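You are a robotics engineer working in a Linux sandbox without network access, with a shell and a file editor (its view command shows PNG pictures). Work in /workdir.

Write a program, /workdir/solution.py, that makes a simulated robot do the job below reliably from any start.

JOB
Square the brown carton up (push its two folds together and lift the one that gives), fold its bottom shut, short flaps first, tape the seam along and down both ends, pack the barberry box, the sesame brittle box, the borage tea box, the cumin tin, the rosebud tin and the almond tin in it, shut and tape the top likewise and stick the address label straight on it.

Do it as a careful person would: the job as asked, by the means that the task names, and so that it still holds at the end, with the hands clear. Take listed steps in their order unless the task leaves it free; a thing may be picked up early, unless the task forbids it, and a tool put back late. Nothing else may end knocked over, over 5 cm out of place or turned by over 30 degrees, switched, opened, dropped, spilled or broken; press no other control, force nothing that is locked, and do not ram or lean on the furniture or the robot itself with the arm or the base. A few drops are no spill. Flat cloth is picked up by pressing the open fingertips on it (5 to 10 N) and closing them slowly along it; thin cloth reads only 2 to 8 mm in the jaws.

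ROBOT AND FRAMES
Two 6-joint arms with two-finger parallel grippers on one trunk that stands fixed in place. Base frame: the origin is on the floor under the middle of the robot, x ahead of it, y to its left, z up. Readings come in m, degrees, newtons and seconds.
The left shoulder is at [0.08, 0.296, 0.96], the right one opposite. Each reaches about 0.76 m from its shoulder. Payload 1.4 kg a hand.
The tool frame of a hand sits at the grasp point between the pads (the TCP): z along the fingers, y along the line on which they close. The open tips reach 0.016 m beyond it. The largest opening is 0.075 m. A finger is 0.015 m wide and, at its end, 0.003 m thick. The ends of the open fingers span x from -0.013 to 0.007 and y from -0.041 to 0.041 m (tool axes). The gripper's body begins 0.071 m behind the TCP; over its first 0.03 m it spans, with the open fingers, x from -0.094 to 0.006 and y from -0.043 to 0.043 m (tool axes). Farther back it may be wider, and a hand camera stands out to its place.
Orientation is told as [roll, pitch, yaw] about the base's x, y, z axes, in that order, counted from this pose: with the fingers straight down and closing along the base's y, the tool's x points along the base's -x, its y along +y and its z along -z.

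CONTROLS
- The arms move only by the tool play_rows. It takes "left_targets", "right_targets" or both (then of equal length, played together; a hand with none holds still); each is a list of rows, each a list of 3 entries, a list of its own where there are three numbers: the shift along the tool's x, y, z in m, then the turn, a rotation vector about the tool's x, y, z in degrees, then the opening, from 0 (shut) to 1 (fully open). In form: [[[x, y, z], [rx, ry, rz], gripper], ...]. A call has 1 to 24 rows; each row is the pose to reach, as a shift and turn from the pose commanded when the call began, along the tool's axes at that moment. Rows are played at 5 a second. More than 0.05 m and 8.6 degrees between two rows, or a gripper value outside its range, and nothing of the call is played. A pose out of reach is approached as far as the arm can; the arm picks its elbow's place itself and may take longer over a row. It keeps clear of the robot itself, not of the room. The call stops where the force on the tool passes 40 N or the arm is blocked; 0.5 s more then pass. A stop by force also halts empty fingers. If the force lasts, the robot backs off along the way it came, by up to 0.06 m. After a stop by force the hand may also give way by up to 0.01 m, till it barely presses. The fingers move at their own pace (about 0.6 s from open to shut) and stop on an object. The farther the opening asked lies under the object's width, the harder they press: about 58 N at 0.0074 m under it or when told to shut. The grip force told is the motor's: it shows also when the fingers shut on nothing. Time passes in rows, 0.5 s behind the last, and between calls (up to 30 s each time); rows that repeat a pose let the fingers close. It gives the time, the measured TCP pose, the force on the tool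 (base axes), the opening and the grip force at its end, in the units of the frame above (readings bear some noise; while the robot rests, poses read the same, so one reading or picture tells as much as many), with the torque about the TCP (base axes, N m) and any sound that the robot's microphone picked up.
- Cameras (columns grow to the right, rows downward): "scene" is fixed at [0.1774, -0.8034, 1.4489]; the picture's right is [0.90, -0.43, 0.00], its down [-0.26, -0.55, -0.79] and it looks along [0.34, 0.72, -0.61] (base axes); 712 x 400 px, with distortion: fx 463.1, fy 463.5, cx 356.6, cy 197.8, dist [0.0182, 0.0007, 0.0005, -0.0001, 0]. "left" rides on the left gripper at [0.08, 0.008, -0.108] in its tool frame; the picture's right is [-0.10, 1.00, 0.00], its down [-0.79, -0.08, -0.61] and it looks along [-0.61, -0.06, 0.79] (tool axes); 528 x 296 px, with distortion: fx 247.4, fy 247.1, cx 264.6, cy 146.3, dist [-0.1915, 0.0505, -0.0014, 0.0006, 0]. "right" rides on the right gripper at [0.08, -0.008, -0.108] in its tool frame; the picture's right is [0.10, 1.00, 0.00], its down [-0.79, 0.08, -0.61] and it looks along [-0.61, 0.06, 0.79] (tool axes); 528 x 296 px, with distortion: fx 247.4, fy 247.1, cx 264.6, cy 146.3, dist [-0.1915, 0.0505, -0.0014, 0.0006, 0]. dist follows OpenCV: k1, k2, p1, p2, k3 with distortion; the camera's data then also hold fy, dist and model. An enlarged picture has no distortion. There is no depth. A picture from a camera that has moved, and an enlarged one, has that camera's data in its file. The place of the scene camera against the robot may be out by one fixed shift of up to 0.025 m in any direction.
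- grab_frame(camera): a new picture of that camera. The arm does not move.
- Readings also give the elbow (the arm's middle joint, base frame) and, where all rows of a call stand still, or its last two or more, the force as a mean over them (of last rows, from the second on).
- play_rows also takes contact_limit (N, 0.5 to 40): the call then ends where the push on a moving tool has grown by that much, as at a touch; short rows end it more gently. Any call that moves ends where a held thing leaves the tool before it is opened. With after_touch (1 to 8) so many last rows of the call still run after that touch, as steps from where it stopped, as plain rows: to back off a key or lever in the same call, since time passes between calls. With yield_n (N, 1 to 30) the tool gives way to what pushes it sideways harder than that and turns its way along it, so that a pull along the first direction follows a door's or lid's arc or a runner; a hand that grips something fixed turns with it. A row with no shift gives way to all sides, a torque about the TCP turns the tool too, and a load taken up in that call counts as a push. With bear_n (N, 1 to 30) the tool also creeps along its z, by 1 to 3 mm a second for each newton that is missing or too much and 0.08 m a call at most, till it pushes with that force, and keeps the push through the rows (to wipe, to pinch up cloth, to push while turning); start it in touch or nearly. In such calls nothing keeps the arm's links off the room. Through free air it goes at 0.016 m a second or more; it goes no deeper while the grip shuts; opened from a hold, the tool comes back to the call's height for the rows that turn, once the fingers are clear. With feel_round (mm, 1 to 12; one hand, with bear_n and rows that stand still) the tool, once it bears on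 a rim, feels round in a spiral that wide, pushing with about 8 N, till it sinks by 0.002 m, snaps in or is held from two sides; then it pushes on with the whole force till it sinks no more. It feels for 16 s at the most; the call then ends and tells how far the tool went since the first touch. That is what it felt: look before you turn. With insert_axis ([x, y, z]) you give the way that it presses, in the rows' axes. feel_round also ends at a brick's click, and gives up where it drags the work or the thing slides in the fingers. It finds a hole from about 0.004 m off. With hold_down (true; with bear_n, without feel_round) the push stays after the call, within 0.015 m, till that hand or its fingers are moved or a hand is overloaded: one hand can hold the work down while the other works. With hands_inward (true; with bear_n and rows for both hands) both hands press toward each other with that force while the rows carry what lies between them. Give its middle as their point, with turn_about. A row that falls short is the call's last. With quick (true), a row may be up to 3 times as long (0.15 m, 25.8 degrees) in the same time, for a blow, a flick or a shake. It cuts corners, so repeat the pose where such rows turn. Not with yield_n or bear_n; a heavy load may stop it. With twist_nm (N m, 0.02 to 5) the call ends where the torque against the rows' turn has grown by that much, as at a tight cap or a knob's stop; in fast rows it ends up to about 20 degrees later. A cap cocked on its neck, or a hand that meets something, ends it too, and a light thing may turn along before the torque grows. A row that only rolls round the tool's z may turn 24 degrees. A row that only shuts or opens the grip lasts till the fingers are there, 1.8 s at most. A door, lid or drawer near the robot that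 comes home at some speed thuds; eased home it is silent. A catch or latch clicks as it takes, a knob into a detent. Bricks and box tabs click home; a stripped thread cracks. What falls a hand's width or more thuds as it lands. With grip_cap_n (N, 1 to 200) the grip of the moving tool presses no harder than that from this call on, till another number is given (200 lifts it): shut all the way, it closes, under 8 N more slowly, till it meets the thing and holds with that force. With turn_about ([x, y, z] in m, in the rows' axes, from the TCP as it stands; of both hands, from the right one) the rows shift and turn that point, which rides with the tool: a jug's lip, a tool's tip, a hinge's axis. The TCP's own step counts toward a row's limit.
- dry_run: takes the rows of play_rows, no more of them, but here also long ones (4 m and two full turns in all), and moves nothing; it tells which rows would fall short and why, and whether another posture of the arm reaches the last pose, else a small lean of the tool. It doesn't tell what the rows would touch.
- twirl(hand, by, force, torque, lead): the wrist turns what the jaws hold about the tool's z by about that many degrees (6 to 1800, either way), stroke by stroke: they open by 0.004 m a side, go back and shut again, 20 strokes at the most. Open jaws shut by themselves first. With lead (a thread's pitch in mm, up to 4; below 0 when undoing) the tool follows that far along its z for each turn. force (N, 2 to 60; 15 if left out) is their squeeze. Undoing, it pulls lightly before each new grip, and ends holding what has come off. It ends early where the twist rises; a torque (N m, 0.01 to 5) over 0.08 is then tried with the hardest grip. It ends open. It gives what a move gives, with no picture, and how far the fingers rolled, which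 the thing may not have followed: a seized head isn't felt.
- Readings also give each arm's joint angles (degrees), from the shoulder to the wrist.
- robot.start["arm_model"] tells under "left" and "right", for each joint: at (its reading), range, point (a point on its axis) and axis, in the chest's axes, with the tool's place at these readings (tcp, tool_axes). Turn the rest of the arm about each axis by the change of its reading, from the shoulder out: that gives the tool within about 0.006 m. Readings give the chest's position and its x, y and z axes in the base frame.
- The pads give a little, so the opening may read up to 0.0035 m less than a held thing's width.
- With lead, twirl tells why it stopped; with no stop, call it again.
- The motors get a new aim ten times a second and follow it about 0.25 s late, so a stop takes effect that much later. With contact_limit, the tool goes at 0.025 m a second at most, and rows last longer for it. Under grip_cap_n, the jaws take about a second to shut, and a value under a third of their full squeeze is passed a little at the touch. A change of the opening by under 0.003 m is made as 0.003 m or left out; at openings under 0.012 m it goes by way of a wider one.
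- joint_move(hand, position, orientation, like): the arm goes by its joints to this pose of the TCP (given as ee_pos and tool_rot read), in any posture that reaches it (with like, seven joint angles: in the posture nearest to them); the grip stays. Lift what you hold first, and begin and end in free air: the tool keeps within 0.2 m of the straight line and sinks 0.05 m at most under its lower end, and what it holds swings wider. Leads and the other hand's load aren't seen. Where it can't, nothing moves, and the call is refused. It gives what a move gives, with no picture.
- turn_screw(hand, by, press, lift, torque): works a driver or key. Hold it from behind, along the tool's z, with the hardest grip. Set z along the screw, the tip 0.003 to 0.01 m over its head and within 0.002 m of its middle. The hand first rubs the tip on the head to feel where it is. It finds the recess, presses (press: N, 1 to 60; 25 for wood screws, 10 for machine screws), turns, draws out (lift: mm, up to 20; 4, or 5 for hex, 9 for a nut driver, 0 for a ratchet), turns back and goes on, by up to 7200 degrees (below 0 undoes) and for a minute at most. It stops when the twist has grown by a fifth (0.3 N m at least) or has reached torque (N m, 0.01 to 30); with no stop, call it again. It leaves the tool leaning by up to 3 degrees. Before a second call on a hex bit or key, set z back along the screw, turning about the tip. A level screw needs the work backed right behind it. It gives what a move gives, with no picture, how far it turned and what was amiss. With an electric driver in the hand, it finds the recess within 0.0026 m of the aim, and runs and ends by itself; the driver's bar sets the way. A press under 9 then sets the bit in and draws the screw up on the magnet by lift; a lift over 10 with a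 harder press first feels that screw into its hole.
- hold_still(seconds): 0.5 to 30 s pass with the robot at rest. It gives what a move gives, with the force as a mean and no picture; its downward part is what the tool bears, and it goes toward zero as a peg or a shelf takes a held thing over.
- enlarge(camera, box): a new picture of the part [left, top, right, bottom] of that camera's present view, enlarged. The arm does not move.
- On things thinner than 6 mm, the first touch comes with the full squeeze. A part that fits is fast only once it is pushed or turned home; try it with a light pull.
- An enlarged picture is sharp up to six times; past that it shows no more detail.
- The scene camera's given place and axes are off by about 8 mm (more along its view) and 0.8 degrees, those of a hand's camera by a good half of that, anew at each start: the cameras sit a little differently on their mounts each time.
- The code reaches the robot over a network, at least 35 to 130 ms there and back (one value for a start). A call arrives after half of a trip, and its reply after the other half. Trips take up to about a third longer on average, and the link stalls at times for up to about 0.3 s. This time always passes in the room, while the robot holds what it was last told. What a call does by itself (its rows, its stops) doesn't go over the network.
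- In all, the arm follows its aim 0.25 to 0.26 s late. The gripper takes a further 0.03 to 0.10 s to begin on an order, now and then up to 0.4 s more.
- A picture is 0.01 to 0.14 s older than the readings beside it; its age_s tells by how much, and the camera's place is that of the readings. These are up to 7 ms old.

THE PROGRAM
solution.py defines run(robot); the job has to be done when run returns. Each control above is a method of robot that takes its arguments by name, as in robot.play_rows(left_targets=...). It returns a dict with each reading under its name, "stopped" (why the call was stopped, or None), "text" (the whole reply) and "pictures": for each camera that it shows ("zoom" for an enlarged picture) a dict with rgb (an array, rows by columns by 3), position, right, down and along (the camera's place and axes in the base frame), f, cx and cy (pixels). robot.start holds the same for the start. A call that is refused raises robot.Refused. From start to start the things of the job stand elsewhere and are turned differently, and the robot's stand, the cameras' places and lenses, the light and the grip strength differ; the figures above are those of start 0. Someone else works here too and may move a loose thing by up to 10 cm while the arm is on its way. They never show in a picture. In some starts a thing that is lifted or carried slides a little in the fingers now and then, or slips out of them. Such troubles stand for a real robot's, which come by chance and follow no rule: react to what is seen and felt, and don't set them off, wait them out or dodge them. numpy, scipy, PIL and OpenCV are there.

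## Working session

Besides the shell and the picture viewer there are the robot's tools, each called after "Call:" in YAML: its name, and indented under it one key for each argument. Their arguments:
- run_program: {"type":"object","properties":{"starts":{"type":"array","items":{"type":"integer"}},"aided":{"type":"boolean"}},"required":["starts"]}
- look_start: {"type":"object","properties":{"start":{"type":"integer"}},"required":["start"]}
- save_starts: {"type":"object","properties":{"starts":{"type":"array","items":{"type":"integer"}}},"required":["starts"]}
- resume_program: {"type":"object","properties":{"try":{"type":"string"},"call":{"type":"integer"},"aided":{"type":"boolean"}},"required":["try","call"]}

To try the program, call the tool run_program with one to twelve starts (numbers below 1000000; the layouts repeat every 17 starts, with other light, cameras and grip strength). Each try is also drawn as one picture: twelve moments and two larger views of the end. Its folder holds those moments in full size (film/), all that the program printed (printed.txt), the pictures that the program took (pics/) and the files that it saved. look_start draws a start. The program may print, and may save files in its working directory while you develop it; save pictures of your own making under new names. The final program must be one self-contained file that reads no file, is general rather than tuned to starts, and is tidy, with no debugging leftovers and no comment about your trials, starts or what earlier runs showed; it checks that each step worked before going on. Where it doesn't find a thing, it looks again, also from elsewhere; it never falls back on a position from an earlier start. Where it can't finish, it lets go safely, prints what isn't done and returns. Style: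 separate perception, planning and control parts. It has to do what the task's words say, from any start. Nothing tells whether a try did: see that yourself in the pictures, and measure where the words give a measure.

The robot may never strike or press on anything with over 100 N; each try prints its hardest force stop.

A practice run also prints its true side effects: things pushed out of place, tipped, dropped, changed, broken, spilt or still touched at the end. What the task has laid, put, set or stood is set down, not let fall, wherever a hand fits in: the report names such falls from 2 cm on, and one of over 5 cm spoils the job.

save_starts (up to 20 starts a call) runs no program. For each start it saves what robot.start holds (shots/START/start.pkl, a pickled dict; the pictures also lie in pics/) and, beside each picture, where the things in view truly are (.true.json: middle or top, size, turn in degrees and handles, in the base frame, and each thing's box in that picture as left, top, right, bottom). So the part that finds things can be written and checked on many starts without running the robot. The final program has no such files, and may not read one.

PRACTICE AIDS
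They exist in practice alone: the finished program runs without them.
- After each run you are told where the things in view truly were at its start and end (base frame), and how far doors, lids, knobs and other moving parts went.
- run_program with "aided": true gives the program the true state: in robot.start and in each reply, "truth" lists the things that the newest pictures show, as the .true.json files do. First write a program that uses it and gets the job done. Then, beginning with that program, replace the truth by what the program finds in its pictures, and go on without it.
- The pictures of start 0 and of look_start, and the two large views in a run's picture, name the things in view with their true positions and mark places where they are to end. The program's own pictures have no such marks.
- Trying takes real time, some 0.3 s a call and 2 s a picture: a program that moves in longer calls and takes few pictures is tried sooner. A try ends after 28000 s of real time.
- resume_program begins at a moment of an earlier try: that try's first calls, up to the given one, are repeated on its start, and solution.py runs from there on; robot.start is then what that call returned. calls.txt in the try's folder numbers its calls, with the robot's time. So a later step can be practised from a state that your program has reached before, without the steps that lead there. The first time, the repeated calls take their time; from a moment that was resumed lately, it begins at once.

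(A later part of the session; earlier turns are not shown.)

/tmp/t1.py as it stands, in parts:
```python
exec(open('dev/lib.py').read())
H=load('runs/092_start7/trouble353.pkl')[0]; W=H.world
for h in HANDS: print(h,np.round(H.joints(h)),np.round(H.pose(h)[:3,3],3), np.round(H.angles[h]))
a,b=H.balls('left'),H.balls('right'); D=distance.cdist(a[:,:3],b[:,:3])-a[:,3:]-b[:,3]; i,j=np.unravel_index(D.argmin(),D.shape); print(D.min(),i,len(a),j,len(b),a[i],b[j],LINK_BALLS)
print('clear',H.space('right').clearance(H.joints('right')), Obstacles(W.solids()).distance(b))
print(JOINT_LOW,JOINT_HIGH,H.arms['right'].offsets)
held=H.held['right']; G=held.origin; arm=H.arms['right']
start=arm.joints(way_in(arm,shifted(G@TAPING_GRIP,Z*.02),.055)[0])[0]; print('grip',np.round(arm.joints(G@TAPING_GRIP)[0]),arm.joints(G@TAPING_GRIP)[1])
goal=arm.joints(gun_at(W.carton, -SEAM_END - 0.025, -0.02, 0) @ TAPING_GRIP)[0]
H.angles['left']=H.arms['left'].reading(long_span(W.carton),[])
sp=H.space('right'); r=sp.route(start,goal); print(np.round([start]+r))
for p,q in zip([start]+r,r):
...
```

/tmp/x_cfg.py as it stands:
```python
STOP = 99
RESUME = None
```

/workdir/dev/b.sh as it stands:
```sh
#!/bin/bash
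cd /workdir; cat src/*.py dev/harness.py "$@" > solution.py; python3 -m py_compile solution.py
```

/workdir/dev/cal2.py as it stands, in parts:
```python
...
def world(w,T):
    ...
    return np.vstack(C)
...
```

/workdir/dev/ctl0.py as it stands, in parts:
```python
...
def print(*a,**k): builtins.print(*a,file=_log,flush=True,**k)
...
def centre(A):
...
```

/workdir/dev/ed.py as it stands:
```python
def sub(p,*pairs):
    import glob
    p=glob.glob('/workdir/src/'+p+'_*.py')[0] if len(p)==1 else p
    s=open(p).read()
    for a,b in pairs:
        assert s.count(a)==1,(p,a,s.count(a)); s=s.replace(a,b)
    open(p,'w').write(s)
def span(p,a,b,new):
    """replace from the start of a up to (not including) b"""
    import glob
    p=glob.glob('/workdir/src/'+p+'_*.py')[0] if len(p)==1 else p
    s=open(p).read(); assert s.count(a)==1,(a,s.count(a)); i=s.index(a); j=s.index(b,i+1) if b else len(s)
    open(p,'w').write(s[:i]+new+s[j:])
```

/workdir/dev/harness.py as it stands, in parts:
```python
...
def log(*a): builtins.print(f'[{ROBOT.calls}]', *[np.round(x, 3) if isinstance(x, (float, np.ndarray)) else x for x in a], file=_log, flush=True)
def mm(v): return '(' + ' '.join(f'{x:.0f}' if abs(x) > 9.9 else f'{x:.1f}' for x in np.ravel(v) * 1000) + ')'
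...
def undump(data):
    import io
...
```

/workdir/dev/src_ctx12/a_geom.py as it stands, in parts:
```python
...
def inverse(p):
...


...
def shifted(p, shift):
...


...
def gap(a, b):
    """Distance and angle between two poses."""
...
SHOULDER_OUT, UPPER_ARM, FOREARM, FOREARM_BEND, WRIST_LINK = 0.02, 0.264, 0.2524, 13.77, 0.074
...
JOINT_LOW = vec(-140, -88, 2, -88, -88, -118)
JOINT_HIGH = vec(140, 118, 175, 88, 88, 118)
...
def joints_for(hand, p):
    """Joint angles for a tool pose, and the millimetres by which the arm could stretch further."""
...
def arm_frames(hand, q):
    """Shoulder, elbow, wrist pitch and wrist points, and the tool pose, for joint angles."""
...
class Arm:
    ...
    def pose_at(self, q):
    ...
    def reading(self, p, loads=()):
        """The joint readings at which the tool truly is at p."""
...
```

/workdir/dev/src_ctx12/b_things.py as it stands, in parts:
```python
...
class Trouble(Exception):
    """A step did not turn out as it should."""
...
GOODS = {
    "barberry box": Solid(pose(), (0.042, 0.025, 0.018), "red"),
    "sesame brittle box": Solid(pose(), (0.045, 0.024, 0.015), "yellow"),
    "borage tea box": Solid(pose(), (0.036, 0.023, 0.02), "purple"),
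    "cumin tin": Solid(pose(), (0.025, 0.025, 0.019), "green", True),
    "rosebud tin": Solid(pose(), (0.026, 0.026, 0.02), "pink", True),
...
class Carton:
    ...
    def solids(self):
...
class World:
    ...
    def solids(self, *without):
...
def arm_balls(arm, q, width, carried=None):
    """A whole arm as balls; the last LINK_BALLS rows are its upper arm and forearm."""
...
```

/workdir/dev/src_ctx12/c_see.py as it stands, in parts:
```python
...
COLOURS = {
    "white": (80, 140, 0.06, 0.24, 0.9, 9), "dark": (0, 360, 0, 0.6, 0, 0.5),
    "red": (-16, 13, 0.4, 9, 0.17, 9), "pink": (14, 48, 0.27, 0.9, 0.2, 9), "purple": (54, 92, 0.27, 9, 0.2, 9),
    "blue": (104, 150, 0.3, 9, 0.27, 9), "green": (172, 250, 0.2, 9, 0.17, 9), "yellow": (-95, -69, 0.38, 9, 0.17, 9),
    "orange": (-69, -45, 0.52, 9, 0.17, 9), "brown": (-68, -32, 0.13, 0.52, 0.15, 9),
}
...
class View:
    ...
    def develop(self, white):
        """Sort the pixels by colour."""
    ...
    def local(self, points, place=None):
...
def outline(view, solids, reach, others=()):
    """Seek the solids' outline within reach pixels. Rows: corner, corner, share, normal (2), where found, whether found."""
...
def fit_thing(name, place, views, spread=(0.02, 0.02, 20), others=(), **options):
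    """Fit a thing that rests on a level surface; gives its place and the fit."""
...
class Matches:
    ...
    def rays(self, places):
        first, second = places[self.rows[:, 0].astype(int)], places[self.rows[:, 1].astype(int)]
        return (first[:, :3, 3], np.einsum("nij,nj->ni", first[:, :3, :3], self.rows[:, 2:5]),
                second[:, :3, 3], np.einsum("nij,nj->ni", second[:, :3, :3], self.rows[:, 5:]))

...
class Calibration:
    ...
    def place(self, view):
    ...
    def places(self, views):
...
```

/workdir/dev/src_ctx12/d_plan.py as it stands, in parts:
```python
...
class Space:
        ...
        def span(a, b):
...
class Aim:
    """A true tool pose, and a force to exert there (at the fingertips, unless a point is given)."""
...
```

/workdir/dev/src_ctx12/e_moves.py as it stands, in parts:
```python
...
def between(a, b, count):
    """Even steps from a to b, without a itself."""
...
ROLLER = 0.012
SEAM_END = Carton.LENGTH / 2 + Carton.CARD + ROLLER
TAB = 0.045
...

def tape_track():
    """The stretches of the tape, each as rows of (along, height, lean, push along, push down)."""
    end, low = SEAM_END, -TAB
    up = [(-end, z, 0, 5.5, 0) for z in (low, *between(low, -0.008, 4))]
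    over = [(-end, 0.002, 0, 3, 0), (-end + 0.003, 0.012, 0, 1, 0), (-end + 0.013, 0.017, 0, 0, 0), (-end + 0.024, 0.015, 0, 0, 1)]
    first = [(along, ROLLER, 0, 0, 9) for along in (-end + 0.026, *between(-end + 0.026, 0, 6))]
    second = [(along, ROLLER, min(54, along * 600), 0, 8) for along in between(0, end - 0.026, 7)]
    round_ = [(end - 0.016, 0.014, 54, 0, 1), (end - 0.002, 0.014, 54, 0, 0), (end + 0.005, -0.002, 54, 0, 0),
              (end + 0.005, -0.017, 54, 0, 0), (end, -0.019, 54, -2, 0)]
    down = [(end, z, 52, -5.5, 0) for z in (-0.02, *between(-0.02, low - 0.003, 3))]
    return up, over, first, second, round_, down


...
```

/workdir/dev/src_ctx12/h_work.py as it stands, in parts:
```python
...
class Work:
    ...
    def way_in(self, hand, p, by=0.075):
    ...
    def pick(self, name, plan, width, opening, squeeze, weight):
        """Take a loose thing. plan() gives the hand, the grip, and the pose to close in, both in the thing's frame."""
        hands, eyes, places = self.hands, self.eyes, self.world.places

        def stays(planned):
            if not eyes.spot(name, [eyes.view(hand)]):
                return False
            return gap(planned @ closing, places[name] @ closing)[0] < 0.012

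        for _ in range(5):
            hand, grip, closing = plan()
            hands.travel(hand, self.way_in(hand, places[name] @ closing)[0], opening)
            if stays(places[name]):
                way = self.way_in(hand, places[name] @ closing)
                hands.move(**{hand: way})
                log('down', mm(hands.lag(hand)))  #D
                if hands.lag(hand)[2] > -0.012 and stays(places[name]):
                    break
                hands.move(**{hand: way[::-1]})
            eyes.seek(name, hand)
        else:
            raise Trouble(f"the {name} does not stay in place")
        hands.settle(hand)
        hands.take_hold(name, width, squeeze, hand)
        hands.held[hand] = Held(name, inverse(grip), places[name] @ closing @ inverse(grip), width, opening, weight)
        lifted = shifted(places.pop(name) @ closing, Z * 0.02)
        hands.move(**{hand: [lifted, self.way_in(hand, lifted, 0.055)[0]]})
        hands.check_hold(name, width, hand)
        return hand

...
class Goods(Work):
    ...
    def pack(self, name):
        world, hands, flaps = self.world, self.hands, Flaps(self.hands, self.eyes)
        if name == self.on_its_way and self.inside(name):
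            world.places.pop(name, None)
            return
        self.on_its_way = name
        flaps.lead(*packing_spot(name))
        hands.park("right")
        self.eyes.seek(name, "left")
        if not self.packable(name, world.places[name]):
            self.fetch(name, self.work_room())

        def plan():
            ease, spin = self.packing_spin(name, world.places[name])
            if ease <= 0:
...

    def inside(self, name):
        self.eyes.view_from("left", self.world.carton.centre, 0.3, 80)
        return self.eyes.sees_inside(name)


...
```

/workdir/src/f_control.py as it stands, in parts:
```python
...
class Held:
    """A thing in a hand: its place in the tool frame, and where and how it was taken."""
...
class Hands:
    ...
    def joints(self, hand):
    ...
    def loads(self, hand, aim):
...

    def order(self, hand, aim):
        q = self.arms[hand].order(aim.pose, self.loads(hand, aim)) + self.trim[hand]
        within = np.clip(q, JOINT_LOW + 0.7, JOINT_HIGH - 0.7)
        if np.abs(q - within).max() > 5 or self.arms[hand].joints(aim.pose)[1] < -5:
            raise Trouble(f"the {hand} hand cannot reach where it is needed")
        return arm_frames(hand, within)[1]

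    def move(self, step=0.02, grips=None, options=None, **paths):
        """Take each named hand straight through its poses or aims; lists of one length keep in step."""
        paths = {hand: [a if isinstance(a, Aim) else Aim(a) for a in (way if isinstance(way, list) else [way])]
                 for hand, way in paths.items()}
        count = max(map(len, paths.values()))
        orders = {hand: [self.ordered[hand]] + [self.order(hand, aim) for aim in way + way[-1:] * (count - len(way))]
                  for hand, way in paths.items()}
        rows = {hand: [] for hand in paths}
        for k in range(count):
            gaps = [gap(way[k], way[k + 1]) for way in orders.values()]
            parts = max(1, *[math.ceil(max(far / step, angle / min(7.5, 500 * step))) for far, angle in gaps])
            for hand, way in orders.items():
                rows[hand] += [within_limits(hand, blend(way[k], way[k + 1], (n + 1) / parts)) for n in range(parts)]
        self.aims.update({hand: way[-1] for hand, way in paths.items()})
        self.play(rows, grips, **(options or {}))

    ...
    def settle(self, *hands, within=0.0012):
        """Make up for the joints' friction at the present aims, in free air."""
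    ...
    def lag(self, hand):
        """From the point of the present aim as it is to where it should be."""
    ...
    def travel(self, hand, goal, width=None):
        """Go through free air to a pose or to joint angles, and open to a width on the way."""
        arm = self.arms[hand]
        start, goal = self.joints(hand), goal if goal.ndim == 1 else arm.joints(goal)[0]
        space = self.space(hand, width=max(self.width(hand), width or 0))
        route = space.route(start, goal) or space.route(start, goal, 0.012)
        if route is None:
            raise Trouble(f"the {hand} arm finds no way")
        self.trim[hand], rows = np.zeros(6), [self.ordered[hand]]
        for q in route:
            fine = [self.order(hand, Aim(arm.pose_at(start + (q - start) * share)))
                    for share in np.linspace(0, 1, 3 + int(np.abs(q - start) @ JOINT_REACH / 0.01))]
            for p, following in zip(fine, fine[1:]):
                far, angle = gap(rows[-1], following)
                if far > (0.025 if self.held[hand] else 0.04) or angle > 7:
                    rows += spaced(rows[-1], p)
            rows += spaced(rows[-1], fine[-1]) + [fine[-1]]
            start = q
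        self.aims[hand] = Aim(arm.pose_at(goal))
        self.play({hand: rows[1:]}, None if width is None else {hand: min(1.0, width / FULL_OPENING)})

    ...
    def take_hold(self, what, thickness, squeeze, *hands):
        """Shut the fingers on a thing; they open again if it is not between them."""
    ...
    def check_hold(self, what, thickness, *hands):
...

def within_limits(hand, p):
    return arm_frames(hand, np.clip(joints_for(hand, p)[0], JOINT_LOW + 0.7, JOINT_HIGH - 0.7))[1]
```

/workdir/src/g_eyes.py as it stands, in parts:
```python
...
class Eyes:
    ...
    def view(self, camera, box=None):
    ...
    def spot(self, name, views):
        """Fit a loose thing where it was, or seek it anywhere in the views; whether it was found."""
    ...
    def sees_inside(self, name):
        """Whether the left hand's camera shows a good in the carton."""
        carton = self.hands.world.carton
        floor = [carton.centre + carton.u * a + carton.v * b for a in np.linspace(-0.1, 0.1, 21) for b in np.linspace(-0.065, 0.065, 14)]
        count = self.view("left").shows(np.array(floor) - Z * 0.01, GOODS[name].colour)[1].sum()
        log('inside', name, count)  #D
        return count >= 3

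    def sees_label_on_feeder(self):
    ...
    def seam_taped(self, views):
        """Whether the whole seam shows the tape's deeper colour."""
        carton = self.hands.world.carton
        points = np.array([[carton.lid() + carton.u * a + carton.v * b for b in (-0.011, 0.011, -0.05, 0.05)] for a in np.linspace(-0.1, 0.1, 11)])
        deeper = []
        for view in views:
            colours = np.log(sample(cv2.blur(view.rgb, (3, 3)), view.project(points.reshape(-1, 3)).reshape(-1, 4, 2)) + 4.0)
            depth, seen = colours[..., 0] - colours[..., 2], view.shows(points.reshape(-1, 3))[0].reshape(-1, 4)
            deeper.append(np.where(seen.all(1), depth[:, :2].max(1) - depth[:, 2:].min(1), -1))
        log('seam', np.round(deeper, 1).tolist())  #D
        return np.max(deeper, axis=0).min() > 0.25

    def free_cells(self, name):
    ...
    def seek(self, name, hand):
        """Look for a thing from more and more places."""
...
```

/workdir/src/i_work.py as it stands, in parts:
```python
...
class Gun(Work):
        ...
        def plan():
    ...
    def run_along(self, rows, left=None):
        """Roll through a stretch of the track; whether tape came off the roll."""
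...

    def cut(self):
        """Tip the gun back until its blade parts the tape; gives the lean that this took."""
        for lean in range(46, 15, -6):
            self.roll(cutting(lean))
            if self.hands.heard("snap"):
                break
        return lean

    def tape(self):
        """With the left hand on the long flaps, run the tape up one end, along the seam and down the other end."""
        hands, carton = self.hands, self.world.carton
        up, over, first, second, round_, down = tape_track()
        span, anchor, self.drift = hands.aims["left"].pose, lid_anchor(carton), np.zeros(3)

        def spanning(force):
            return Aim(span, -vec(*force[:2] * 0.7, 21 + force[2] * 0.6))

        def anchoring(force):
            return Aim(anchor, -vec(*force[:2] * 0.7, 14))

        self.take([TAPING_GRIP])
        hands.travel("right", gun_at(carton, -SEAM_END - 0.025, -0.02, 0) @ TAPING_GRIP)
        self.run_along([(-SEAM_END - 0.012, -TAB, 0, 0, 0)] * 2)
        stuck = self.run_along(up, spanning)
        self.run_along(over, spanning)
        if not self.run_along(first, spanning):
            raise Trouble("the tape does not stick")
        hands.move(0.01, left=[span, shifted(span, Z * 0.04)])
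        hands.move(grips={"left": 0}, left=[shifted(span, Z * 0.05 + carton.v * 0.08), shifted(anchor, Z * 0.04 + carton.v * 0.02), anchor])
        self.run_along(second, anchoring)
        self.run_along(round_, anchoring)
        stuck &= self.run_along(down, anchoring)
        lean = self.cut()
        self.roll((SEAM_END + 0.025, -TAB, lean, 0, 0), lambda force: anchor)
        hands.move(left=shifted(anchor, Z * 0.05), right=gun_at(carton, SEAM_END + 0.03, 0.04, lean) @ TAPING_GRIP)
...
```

```bash
cd /workdir && cat >> /tmp/t1.py <<'E'
print('outline',W.outline.round(3).tolist()); print([(s.place[:3,3].round(2).tolist(),np.round(s.half,2).tolist()) for s in W.fixed][:8],len(W.fixed))
for p,q in zip([start]+r,r):
    for t in np.linspace(0,1,5):
        qq=p+(q-p)*t; B=arm_balls(arm,qq,.022,held.balls); k=np.argmax(B[:,0]+B[:,3]); P=arm.pose_at(qq); o=H.order('right',Aim(P))
        print(np.round(qq),'far',B[k].round(3),'stretch',round(joints_for('right',o)[1]),'off',np.round(np.array(gap(o,arm_frames('right',arm.reading(P,H.loads('right',Aim(P))))[1]))*[1e3,1],1))
print(FOREARM_BEND)
E
python3 /tmp/t1.py | tail -14; grep -n "def find_tall_things" -A22 src/c_see.py
```

```text
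[(93, 292, 1.25), (73, 277, 1.22), (63, 261, 1.19), (60, 245, 1.16), (62, 231, 1.14), (62, 216, 1.11), (24, 193, 1.08)]
outline [[0.235, -0.64], [0.835, -0.64], [0.835, 0.655], [0.235, 0.655]]
[([0.71, 0.0, 0.37], [0.49, 1.0, 0.37]), ([0.76, 0.03, 0.75], [0.1, 0.24, 0.28])] 2
[  3.  55.  62.  62. -20. -95.] far [ 0.623 -0.266  0.978  0.031] stretch 44 off [27.2  4.8]
[  3.  47.  62.  51.  -7. -80.] far [ 0.693 -0.416  0.895  0.   ] stretch 42 off [32.4  5.4]
[  2.  38.  61.  40.   6. -66.] far [ 0.726 -0.384  0.988  0.   ] stretch 40 off [42.   7.1]
[  2.  30.  60.  29.  18. -51.] far [ 0.744 -0.352  1.075  0.   ] stretch 39 off [51.8  9. ]
[  1.  21.  59.  18.  31. -37.] far [ 0.741 -0.261  1.085  0.   ] stretch 37 off [55.7 10.1]
[  1.  21.  59.  18.  31. -37.] far [ 0.741 -0.261  1.085  0.   ] stretch 37 off [55.7 10.1]
[  3.  25.  59.  20.  35. -33.] far [ 0.741 -0.241  1.143  0.   ] stretch 36 off [52.6  9.6]
[  5.  29.  58.  22.  38. -29.] far [ 0.736 -0.196  1.099  0.   ] stretch 35 off [48.9  9. ]
[  8.  33.  57.  24.  42. -25.] far [ 0.723 -0.152  1.044  0.   ] stretch 34 off [44.8  8.2]
[ 10.  38.  56.  26.  46. -22.] far [ 0.703 -0.11   1.005  0.   ] stretch 33 off [40.6  7.2]
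13.77
431:def find_tall_things(points, table):
432-    """A box round the featured things that stand high at the back of the table."""
433-    high = points[(points[:, 2] > TABLE + 0.09) & (points[:, 2] < TABLE + 0.5) & (points[:, 0] > 0.55) & (points[:, 0] < 1.1)]
434-    high = high[depth_inside(table, high[:, :2]) > -0.05]
435-    if len(high) < 30:
436-        return []
437-    keep = np.ones(len(high), bool)
438-    for tolerance in (0.05, 0.02, 0.01, 0.005):
439-        middle = np.median(high[keep], axis=0)
440-        normal = np.linalg.svd(high[keep] - high[keep].mean(0), full_matrices=False)[2][2]
441-        keep = np.abs((high - middle) @ normal) <= max(tolerance, np.median(np.abs((high - middle) @ normal)))
442-    normal *= np.sign(normal[0])
443-    across = unit(cross(Z, normal))
444-    face = pose(high[keep].mean(0), np.column_stack([normal, across, cross(normal, across)]))
445-    low, top = np.percentile(apply(inverse(face), high[keep]), (0.5, 99.5), axis=0)
446-    return [slab((-0.008, low[1] - 0.05, -0.4), (0.2, top[1] + 0.05, top[2] + 0.04)).moved(face)]
```

```bash
cd /workdir && grep -B5 -A12 "STOP.*right hand" runs/092_start13/log.txt | cut -c1-170; echo; grep -B3 -A12 "STOP" runs/092_start0/log.txt | cut -c1-150; cat dev/all.sh; cat dev/t_survey.py | head -30; ls runs/*/tour.pkl | wc -l
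```

```text
[342] FIT (464 1.6) [148.5  87.6  90.   90.   90.   90. ] moved (-0.7 2.0) n379 s0.86 err (8.5 -0.4 0.5) -0.5d
[344] SPOT True tape 9,-2,-0.1d
[346] SPOT True tape 8,-1,-0.3d
[347] down (2.3 1.4 -2.3)
[348] SPOT True tape 8,-1,-0.3d
[353] STOP stopped in row 1 (right hand): the held thing left the tool; the commanded pose is now the measured one
[356] FAIL Trouble('a move ended early (stopped in row 1 (right hand): the held thing left the tool; the commanded pose is now the measured one)') close:2592>tape:2563>tr
[359] state C(466 -6.0 911) y-31 t90 sh87 b:90,90,74,74 t:-1,0,3,0
[372] FIT (477 -8.6) [149.1  87.4  82.5  84.   53.2  53.8] moved (13 -10) n520 s0.95 err (8.9 -0.8 0.5) 0.1d
[372] FIT (477 -8.5) [149.1  87.4  90.   76.2  56.   91.4] moved (13 -10) n419 s0.84 err (9.1 -0.8 0.5) 0.1d
[376] FIT (477 -8.6) [149.   87.4  82.5  84.   53.   53.7] moved (-0.3 -0.0) n411 s0.97 err (8.5 -0.8 0.5) -0.0d
[393] spanned (5.4 -4.3 0.4)
[398] FIT (479 -5.8) [148.2  87.5  90.   90.   90.   90. ] moved (1.8 2.8) n401 s0.91 err (8.6 -0.5 0.5) -0.8d
[400] SPOT True tape 8,-3,-0.5d
[402] SPOT True tape 8,-1,-0.6d
[403] down (1.8 2.6 -3.1)
[404] SPOT True tape 8,-2,-0.6d
[413] gun in hand (-1.1 -0.2 3.6) 0.451 81 0.942

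[545] down (-1.0 0.8 -6.1)
[546] SPOT True sesa 6,-6,-18.5d
[552] fetch sesame brittle box left 0.568 [0.49 0.3 ] 0.049
[553] STOP stopped in row 18 (left hand): the held thing left the tool; the commanded pose is now the measured one
[556] FAIL Trouble('a move ended early (stopped in row 18 (left hand): the held thing left the tool; the commanded pose is now the measured one)') pac
[559] state C(427 86 748) y-122 t90 sh87 b:90,90,90,90 t:-1,1,1,-0
[570] FIT (422 78) [-122.3   92.5    2.2   -1.1    2.1    0.1] moved (0.2 0.2) n449 s0.88 err (-3.0 -5.2 0.5) -0.3d
[573] inside sesame brittle box 0
[575] SPOT True sesa 1,-6,-0.3d
[577] SPOT True sesa -1,-4,-0.4d
[578] down (-1.6 3.8 -2.3)
[579] SPOT True sesa -2,-3,-0.3d
[590] FIT (422 78) [-122.6   92.5    2.2   -1.1    2.1    0.1] moved (-0.5 -0.3) n317 s0.90 err (-3.7 -5.7 0.5) -0.6d
[595] packed sesame brittle box (-1.3 0.5 -1.3) 0.047
[598] inside sesame brittle box 44
[599] done 6 C(426 86 748) y-122 t90 sh87 b:90,90,90,90 t:-1,1,1,-0
#!/bin/bash
# run script $1 on all tours, two at a time
python3 $1 062_start13 063_start2 063_start5 063_start9 > /tmp/o1 2>&1 & python3 $1 063_start10 063_start11 063_start31 > /tmp/o2 2>&1; wait; cat /tmp/o1 /tmp/o2
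exec(open('/workdir/dev/lib.py').read())
for r in sys.argv[1:]:
    H,E,V,T=load(f'/workdir/runs/{r}/tour.pkl'); t=time.time(); E.survey(V); W=H.world
    print(r,f'{time.time()-t:.0f}s',errs(W,T)); print('   table',W.outline.min(0),W.outline.max(0),'card',[(s.place[:3,3].round(2),s.half.round(2)) for s in W.fixed[1:-1]])
    if len(sys.argv)==2:
        print((E.calibration.x[:34].reshape(2,17)*Arm.SPREAD*np.r_[np.ones(6),[1000]*3,1,1,1,[1000]*3,1,1]).round(1),E.calibration.x[34:])
    dump((H,E,V,T),f'/tmp/{r}.sv')
17
```

```bash
cd /workdir && cat > /tmp/t2.py <<'E'
exec(open('dev/lib.py').read())
fs=sorted(glob.glob('runs/09[12]*/fit_*almo.pkl'))
D=[undump(open(f,'rb').read()) for f in fs]; print(len(fs))
for pale,dark in ((.3,.27),(.25,.2),(.22,.15),(.18,.12),(.22,.1)):
    COLOURS['blue']=(100,155,pale,9,dark,9); out=[]
    for f,(vs,W,cal,white,T,before) in zip(fs,D):
        if len(vs)>1 or 'almond tin' not in W.places: continue
        for v in vs: v.develop(white[v.camera])
        P=W.places['almond tin']; place,fit=fit_thing('almond tin',P,vs,(.01,.01,8),W.solids('almond tin')[1:],reaches=(.012,.008,.005))
        out.append((np.linalg.norm(vs[0].local(P[:3,3])),fit.share))
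    o=np.array(out); near=o[:,0]<.16
    print(pale,dark,'near',near.sum(),np.percentile(o[near,1],(0,10,25,50)).round(2),'far',(~near).sum(),np.percentile(o[~near,1],(0,10,25,50)).round(2))
E
python3 /tmp/t2.py
```

```text
117
0.3 0.27 near 36 [0.54 0.59 0.65 0.96] far 73 [0.47 0.7  0.79 0.89]
0.25 0.2 near 36 [0.65 0.66 0.76 0.99] far 73 [0.7  0.79 0.87 0.92]
0.22 0.15 near 36 [0.66 0.74 0.82 0.99] far 73 [0.7  0.86 0.91 0.93]
0.18 0.12 near 36 [0.69 0.84 0.88 0.99] far 73 [0.7  0.89 0.93 0.95]
0.22 0.1 near 36 [0.66 0.74 0.82 0.99] far 73 [0.7  0.86 0.91 0.93]
```

```bash
cd /workdir && cat > /tmp/e2.py <<'E'
exec(open('dev/ed.py').read())
sub('c',('"blue": (104, 150, 0.3, 9, 0.27, 9)','"blue": (100, 155, 0.19, 9, 0.12, 9)'))
sub('g',('        return count >= 3\n','        return count >= (4 if GOODS[name].round else 10)\n'),
('''        return np.max(deeper, axis=0).min() > 0.25
''','''        deepest = np.max(deeper, axis=0)
        return np.sum(deepest > 0.25) >= max(7, np.sum(deepest > -1))
'''),('''"""Whether the whole seam shows the tape's deeper colour."""''','''"""Whether the seam shows the tape's deeper colour, wherever it is in view."""'''))
span('f','    def order(self, hand, aim):','    def move(self','''    def order(self, hand, aim, most=1.0):
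        """The pose to order for an aim. It lies beyond the aim by what the arm gives under its loads, but at most that far."""
        arm, loads = self.arms[hand], self.loads(hand, aim)
        reading, q = arm.reading(aim.pose, loads), arm.order(aim.pose, loads)
        if np.abs(q - within_range(q)).max() > 5 or arm.joints(aim.pose)[1] < -5:
            raise Trouble(f"the {hand} hand cannot reach where it is needed")
        give = gap(arm_frames(hand, reading)[1], arm_frames(hand, q)[1])[0]
        return arm_frames(hand, within_range(reading + (q - reading) * most / max(give, most) + self.trim[hand]))[1]

''')
sub('f',('''Aim(arm.pose_at(start + (q - start) * share)))
''','''Aim(arm.pose_at(start + (q - start) * share)), 0.04)
'''),('''def within_limits(hand, p):
    return arm_frames(hand, np.clip(joints_for(hand, p)[0], JOINT_LOW + 0.7, JOINT_HIGH - 0.7))[1]''','''def within_range(q):
    return np.clip(q, JOINT_LOW + 0.7, JOINT_HIGH - 0.7)


def within_limits(hand, p):
    return arm_frames(hand, within_range(joints_for(hand, p)[0]))[1]'''))
span('h','        def stays(planned):','        hands.check_hold(name, width, hand)\n        return hand','''        def stays(planned):
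            return eyes.spot(name, [eyes.view(hand)]) and gap(planned @ closing, places[name] @ closing)[0] < 0.012

        for attempt in range(5):
            hand, grip, closing = plan()
            hands.travel(hand, self.way_in(hand, places[name] @ closing)[0], opening)
            if stays(places[name]):
                place = places[name]
                way = self.way_in(hand, place @ closing)
                hands.move(**{hand: way})
                log('down', mm(hands.lag(hand)))  #D
                if hands.lag(hand)[2] > -0.014 and (stays(place) or attempt > 2):
                    break
                hands.move(**{hand: way[::-1]})
            eyes.seek(name, hand)
        else:
            raise Trouble(f"the {name} does not stay in place")
        hands.settle(hand)
        hands.take_hold(name, width, squeeze, hand)
        hands.held[hand] = Held(name, inverse(grip), way[2] @ inverse(grip), width, opening, weight)
        del places[name]
        hands.move(**{hand: [shifted(way[2], Z * 0.02), way[0]]})
''')
sub('h',('''        if name == self.on_its_way and self.inside(name):
            world.places.pop(name, None)
            return
        self.on_its_way = name
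''','''        if name == self.on_its_way and self.arrived(name):
            return
        self.on_its_way = name
'''),('''    def inside(self, name):
''','''    def arrived(self, name):
        """After a trouble: whether a good is in the carton, and no longer on the table."""
        if not self.inside(name):
            return False
        try:
            self.eyes.seek(name, "left")
        except Trouble:
            self.world.places.pop(name, None)
            return True
        return math.dist(self.world.places[name][:2, 3], self.world.carton.centre[:2]) < 0.1

    def inside(self, name):
'''))
span('e','def tape_track():','    second = ','''def tape_track(ahead=0.0):
    """The stretches of the tape, each as rows of (along, height, lean, push along, push down)."""
    end, low, lid = SEAM_END, -TAB, 0.03 - SEAM_END + ahead
    up = [(-end, z, 0, 5.5, 0) for z in (low, *between(low, -0.008, 4))]
    over = [(-end, 0.002, 0, 3, 0), (-end + 0.003, 0.012, 0, 1, 0), (-end + 0.013, 0.017, 0, 0, 0),
            (lid - 0.006, 0.015, 0, 0, 1), (lid - 0.002, 0.013, 0, 0, 3), (lid, ROLLER, 0, 0, 9)]
    first = [(along, ROLLER, 0, 0, 9) for along in between(lid, 0, 6)]
''')
sub('i',('''        up, over, first, second, round_, down = tape_track()
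''','''        up, _, _, second, round_, down = tape_track()
'''),('''        self.run_along(over, spanning)
        if not self.run_along(first, spanning):
''','''        if not self.run_along(self.mount_lid(spanning), spanning):
'''),('''    def cut(self):
''','''    def mount_lid(self, left):
        """Roll over the near edge until the lid bears the roller; gives the stretch that follows."""
        for ahead in (0, 0.007, 0.014):
            up, over, first = tape_track(ahead)[:3]
            self.run_along(up[-3:] * bool(ahead) + over, left)
            if self.hands.lag("right")[2] < 0.015:
                return first
        raise Trouble("the roller does not get on to the lid")

    def cut(self):
'''))
E
python3 /tmp/e2.py; grep -n "def relaxed" -A12 src/d_plan.py; T=$(ls runs/*/tour.pkl | cut -d/ -f2); A=$(echo $T | cut -d' ' -f1-9); B=$(echo $T | cut -d' ' -f10-); (python3 dev/t_survey.py $A > /tmp/o1 2>&1 & python3 dev/t_survey.py $B > /tmp/o2 2>&1; wait); cat /tmp/o1 /tmp/o2 | grep -v table | cut -c1-200; rm -f /tmp/*.sv
```

```text
137:def relaxed(arm, p, wanted=5):
138-    """The pose, pitched forward about its TCP as far as the wrist needs."""
139-    side = level(arm.joints(p)[0][0] + 90)
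140-    for degrees in range(0, 60, 3):
141-        pitched = turned_about(p, p[:3, 3], side, -degrees)
142-        if arm.joints(pitched)[1] >= wanted:
143-            return pitched
144-    return p
145-
146-
147-def backed(p, by):
148-    return shifted(p, -p[:3, 2] * by)
149-
062_start13 31s barb 10,0,1.0d | sesa 8,-1,0.3d | bora 8,0,-1.3d | cumi 9,1 | rose 8,-0 | almo 8,1 | tape 8,-2,0.7d | addr 7,-3,-0.2d | cart 8,-1,-0.6d
063_start10 27s barb -4,4,1.0d | sesa -4,6,0.6d | bora -4,7,1.1d | cumi -3,5 | rose -4,6 | almo -4,7 | tape 1,4,0.7d | addr 2,3,0.8d | cart -3,5,0.0d
063_start11 31s barb -3,4,-0.8d | sesa -2,4,-0.2d | bora -1,4,-1.3d | cumi -3,5 | rose -2,5 | almo -3,6 | tape -1,2,-0.1d | addr -1,2,-0.0d | cart -2,3,0.3d
063_start2 28s barb -6,-1,0.4d | sesa -7,-1,0.0d | bora -3,-2,0.1d | cumi -5,-1 | rose -6,0 | almo -5,-3 | tape -8,-2,-0.5d | addr -9,-3,-0.5d | cart -7,-3,-0.2d
063_start31 29s barb 6,-4,-0.5d | sesa 7,-5,-0.6d | bora 4,-8,-3.2d | cumi 9,-2 | rose 6,-2 | almo 9,-6 | tape 2,-5,-0.6d | addr -0,-7,-0.7d | cart 5,-5,-0.7d
063_start5 28s barb -3,3,-0.6d | sesa -2,3,-0.6d | bora -1,1,-0.7d | cumi -1,4 | rose -2,3 | almo -1,2 | tape -2,2,0.8d | addr -2,1,0.4d | cart -2,2,-0.0d
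063_start9 29s barb -3,5,0.0d | sesa -3,7,0.7d | bora -4,8,0.9d | cumi -3,5 | rose -4,7 | almo -1,7 | tape 4,5,1.3d | addr 6,3,-0.0d | cart 0,4,0.8d
064_start0 28s barb -1,-3,-0.8d | sesa 1,-5,-0.7d | bora -3,-6,3.1d | cumi 1,-3 | rose -1,-5 | almo -0,-7 | tape -4,-6,0.1d | addr -6,-6,0.1d | cart -3,-6,-0.1d
064_start1 22s barb -6,-5,-0.6d | sesa -6,-6,1.4d | bora -6,-5,0.8d | cumi -6,-6 | rose -5,-5 | almo -5,-4 | tape -4,-6,0.4d | addr -5,-7,0.0d | cart -5,-7,0.1d
064_start12 32s barb -1,-2,-0.6d | sesa 0,-5,-1.0d | bora -2,-5,-0.9d | cumi 1,-4 | rose 0,-3 | almo 3,-5 | tape -4,-5,0.0d | addr -6,-6,-0.5d | cart -1,-5,-0.4d
064_start15 27s barb -10,2,1.6d | sesa -9,4,-0.2d | bora -9,2,-0.1d | cumi -9,2 | rose -11,3 | almo -9,3 | tape -6,1,0.0d | addr -5,1,-0.3d | cart -7,0,-0.2d
064_start16 31s barb -9,2,0.5d | sesa -8,1,0.5d | bora -7,1,0.5d | cumi -9,3 | rose -8,1 | almo -8,1 | tape -3,0,-0.0d | addr -3,-2,0.2d | cart -7,-0,0.2d
064_start3 27s barb -9,3,0.1d | sesa -10,3,0.3d | bora -10,3,-1.4d | cumi -10,3 | rose -10,4 | almo -8,2 | tape -6,-0,0.6d | addr -5,-2,0.4d | cart -8,-0,0.6d
064_start4 29s barb -1,3,0.3d | sesa 1,3,-0.2d | bora -0,3,-1.8d | cumi -1,3 | rose 0,3 | almo -0,4 | tape 1,1,0.0d | addr 1,0,-0.3d | cart 0,2,-0.4d
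064_start6 28s barb -4,2,0.2d | sesa -3,2,-0.5d | bora -4,3,-0.2d | cumi -2,2 | rose -2,1 | almo -2,4 | tape -1,-0,1.1d | addr -0,-1,0.1d | cart -2,-0,0.2d
064_start7 28s barb -9,9,-0.2d | sesa -8,9,0.3d | bora -6,10,0.0d | cumi -7,7 | rose -8,9 | almo -6,9 | tape -3,7,1.0d | addr -3,6,0.6d | cart -5,7,-0.1d
064_start8 29s barb 3,-3,-0.7d | sesa 2,-3,-0.1d | bora 2,-5,-1.9d | cumi 3,-1 | rose 3,-1 | almo 5,-4 | tape -1,-4,0.1d | addr -2,-5,-0.4d | cart 1,-4,-0.3d
```

```bash
cd /workdir; ls; ls dev src; wc src/*; cat dev/go.sh; cat dev/dry.py
```

```text
__pycache__
dev
moves.txt
pics
runs
shots
solution.py
src
start0
view
dev:
all.sh
b.sh
base0.py
bp.py
c1.py
c2.py
c3.py
cal0.py
cal1.py
cal2.py
cal3.py
cal4.py
cal5.py
col0.py
coll.py
ctl0.py
d1.py
dry.py
dry2.sh
e1.py
e2.py
e3.py
e4.py
ed.py
fitb.py
fitb2.py
fitk.py
g1.py
g2.py
g3.py
g4.py
g5.py
geom0.py
go.sh
harness.py
k0.py
k1.py
k2.py
l.sh
l0.py
l1.py
l2.py
l3.py
lib.py
log.sh
mk.sh
mont.py
mv.py
off.py
p0.py
res.py
s1.py
s2.py
see0.py
show.py
src_ctx11
src_ctx12
sum.py
t0.py
t1.py
t2.py
t_cal.py
t_survey.py
top.py
top2.py
v.py
w0.pkl
w1.pkl
w10.pkl
w11.pkl
w12.pkl
w13.pkl
w14.pkl
w15.pkl
w16.pkl
w2.pkl
w3.pkl
w4.pkl
w5.pkl
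w6.pkl
w7.pkl
w8.pkl
w9.pkl
x_run.py
x_tour.py

src:
a_geom.py
b_things.py
c_see.py
d_plan.py
e_moves.py
f_control.py
g_eyes.py
h_work.py
i_work.py
j_job.py
   253   1240   9506 src/a_geom.py
   222   1349  10217 src/b_things.py
   446   2810  23398 src/c_see.py
   177    980   7554 src/d_plan.py
   268   1864  12912 src/e_moves.py
   253   1406  12559 src/f_control.py
   242   1531  13158 src/g_eyes.py
   407   2174  20960 src/h_work.py
   485   2490  24568 src/i_work.py
    66    269   2615 src/j_job.py
  2819  16113 137447 total
#!/bin/bash
# dev/go.sh STOP [RUN K] [extra.py] : build; with RUN K resume before step K
cd /workdir; python3 - "$@" > /tmp/x_cfg.py <<'P'
import sys,base64,zlib,glob
a=sys.argv[1:]; print('STOP =',a[0])
if len(a)>2:
    d=glob.glob(f'runs/{a[1]}')[0]; b=open(f'{d}/ck{a[2]}.pkl','rb').read()
    print('RESUME =',repr(base64.b64encode(zlib.compress(b)).decode()))
    exec(open('dev/lib.py').read()); print('try',d[5:],'call',undump(b)[3],file=sys.stderr)
else: print('RESUME = None')
P
dev/b.sh dev/x_run.py /tmp/x_cfg.py $4
# offline kinematic rehearsal: python3 dev/dry.py FROM TO layouts...
exec(open('dev/lib.py').read())
import traceback
VERB=os.environ.get('V')
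def log(*a):
    if VERB and a[0] in VERB.split(','): print('   ',*a)
WARN=[]
def caller():
    f=[x for x in traceback.extract_stack() if 'work.py' in x.filename or 'job.py' in x.filename]
    return '>'.join(f'{x.name}:{x.lineno}' for x in f[-2:])
def play(s,rows,grips=None,**o):
    s.grip.update(grips or {}); s.calls+=1
    for h in rows:
        s.ordered[h]=rows[h][-1]; arm=s.arms[h]; q=arm.reading(s.aims[h].pose,s.loads(h,s.aims[h])); s.angles[h]=q; s.sense[h]*=0
        s.reply[h+'_grip_width']=s.held[h] and s.reply[h+'_grip_width'] or s.grip[h]*.075
Hands.play=play
_order=Hands.order
def order(s,h,aim):
    try: return _order(s,h,aim)
    except Trouble as e: raise Trouble(f'{e} q={np.round(s.arms[h].joints(aim.pose)[0])} m={s.arms[h].joints(aim.pose)[1]:.0f} p={np.round(aim.pose[:3,3],2)} from {np.round(s.joints(h))}')
Hands.order=order
_move=Hands.move
def move(s,step=.02,grips=None,options=None,**paths):
    P={h:[s.aims[h].pose]+[(a.pose if isinstance(a,Aim) else a) for a in (w if isinstance(w,list) else [w])] for h,w in paths.items()}
    n=max(map(len,P.values())); P={h:w+w[-1:]*(n-len(w)) for h,w in P.items()}; O=Obstacles(s.world.solids('carton')[1:]); res={}
    for k in range(n-1):
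      for t in(.5,1):
        B={h:s.balls(h) for h in HANDS}
        for h in P:
            q,m=s.arms[h].joints(blend(P[h][k],P[h][k+1],t)); B[h]=arm_balls(s.arms[h],q,s.width(h),s.held[h] and s.held[h].balls)
            O=Obstacles(s.world.solids('carton',*[n for n,p in s.world.places.items() if n!=LABEL and gap(p,s.aims[h].pose)[0]<(.3 if n==GUN and 'put' in caller()+'put'*('pick' in caller()) else .11 if 'put' in caller() or 'pick' in caller() else 0)]+[LABEL]*('stick' in caller()))[1:])
            for key,v,lim in(('reach',m,2),('body',BODY_OBSTACLES.distance(B[h][:-LINK_BALLS])*1e3,5),('things',O.distance(B[h])*1e3,4)):
                if v<lim: res[h[0]+key]=min(res.get(h[0]+key,99),round(v))
        d=balls_apart(*B.values())*1e3
        if d<10: res['arms']=min(res.get('arms',99),round(d))
    if res: WARN.append((caller(),res))
    _move(s,step,grips,options,**paths)
Hands.move=move
Hands.wait=Hands.settle=lambda s,*a,**k:None
def hold(s,what,t,sq,*hs):
    for h in hs: s.reply[h+'_grip_width']=t; s.grip[h]=0
Hands.take_hold=hold; Hands.check_hold=lambda *a:None
Eyes.view=Eyes.scene_at=lambda *a,**k:None; Eyes.spot=lambda *a:True; Eyes.fit_carton=lambda *a:type('F',(),{'count':1,'good':lambda *a:True}); Eyes.sees_label_on_feeder=lambda s:False
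Eyes.follow_gun=lambda s:None; Eyes.sees_inside=Eyes.seam_taped=Hands.heard=lambda *a:True; Label.seen_at=lambda s,p:(s.eyes.view_from('right',p[:3,3],.3,70),p)[1]
_tip=Shut.tip
def tip(s):
    second=s.world.carton.up[2]<.5; _tip(s)
    if second: s.world.carton=Carton.standing(.413,0,180,foot=90)
Shut.tip=tip
LABEL_SPOT=(.458,.06,float(os.environ.get('LS',213)))
_lag=Hands.lag
def lag(s,h):
    st=traceback.extract_stack()
    if st[-2].name=='push':
        a=s.aims[h]; return -a.force*.000125
    return _lag(s,h)
Hands.lag=lag
a,b=int(sys.argv[1]),int(sys.argv[2]); ims=[]
for n in map(int,sys.argv[3:] or range(17)):
    H,E=load(f'dev/w{n}.pkl' if a==1 else f'/tmp/dry{n}_{a}.pkl')[:2]; W=H.world; H.calls=0; out=[]; T=time.time()
    if a==1: W.packed=[]; W.gun_home=W.places[GUN]
    for k,(name,step) in list(enumerate(steps_of(H,E)))[a:b]:
        WARN.clear(); t=time.time()
        try: step()
        except Trouble as e: out.append(f'  FAIL {k} {name}: {e} @'+'>'.join(f'{x.name}:{x.lineno}' for x in traceback.extract_tb(e.__traceback__)[1:])); break
        finally:
            d={}
            for c,r in WARN:
                for key,v in r.items(): d[c,key]=min(v,d.get((c,key),99))
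            if d: out.append(f'  {k}: '+'; '.join(f'{c} {key} {v}' for (c,key),v in d.items()))
            if time.time()-t>15: out.append(f'  {k} took {time.time()-t:.0f}')
        dump((H,E),f'/tmp/dry{n}_{k+1}.pkl')
    print(n,f'{time.time()-T:.0f}s calls',H.calls,*out,sep='\n' if 0 else ' ',flush=True); ims.append(topmap(W,text=str(n),k=230))
sheet(ims,4)
```

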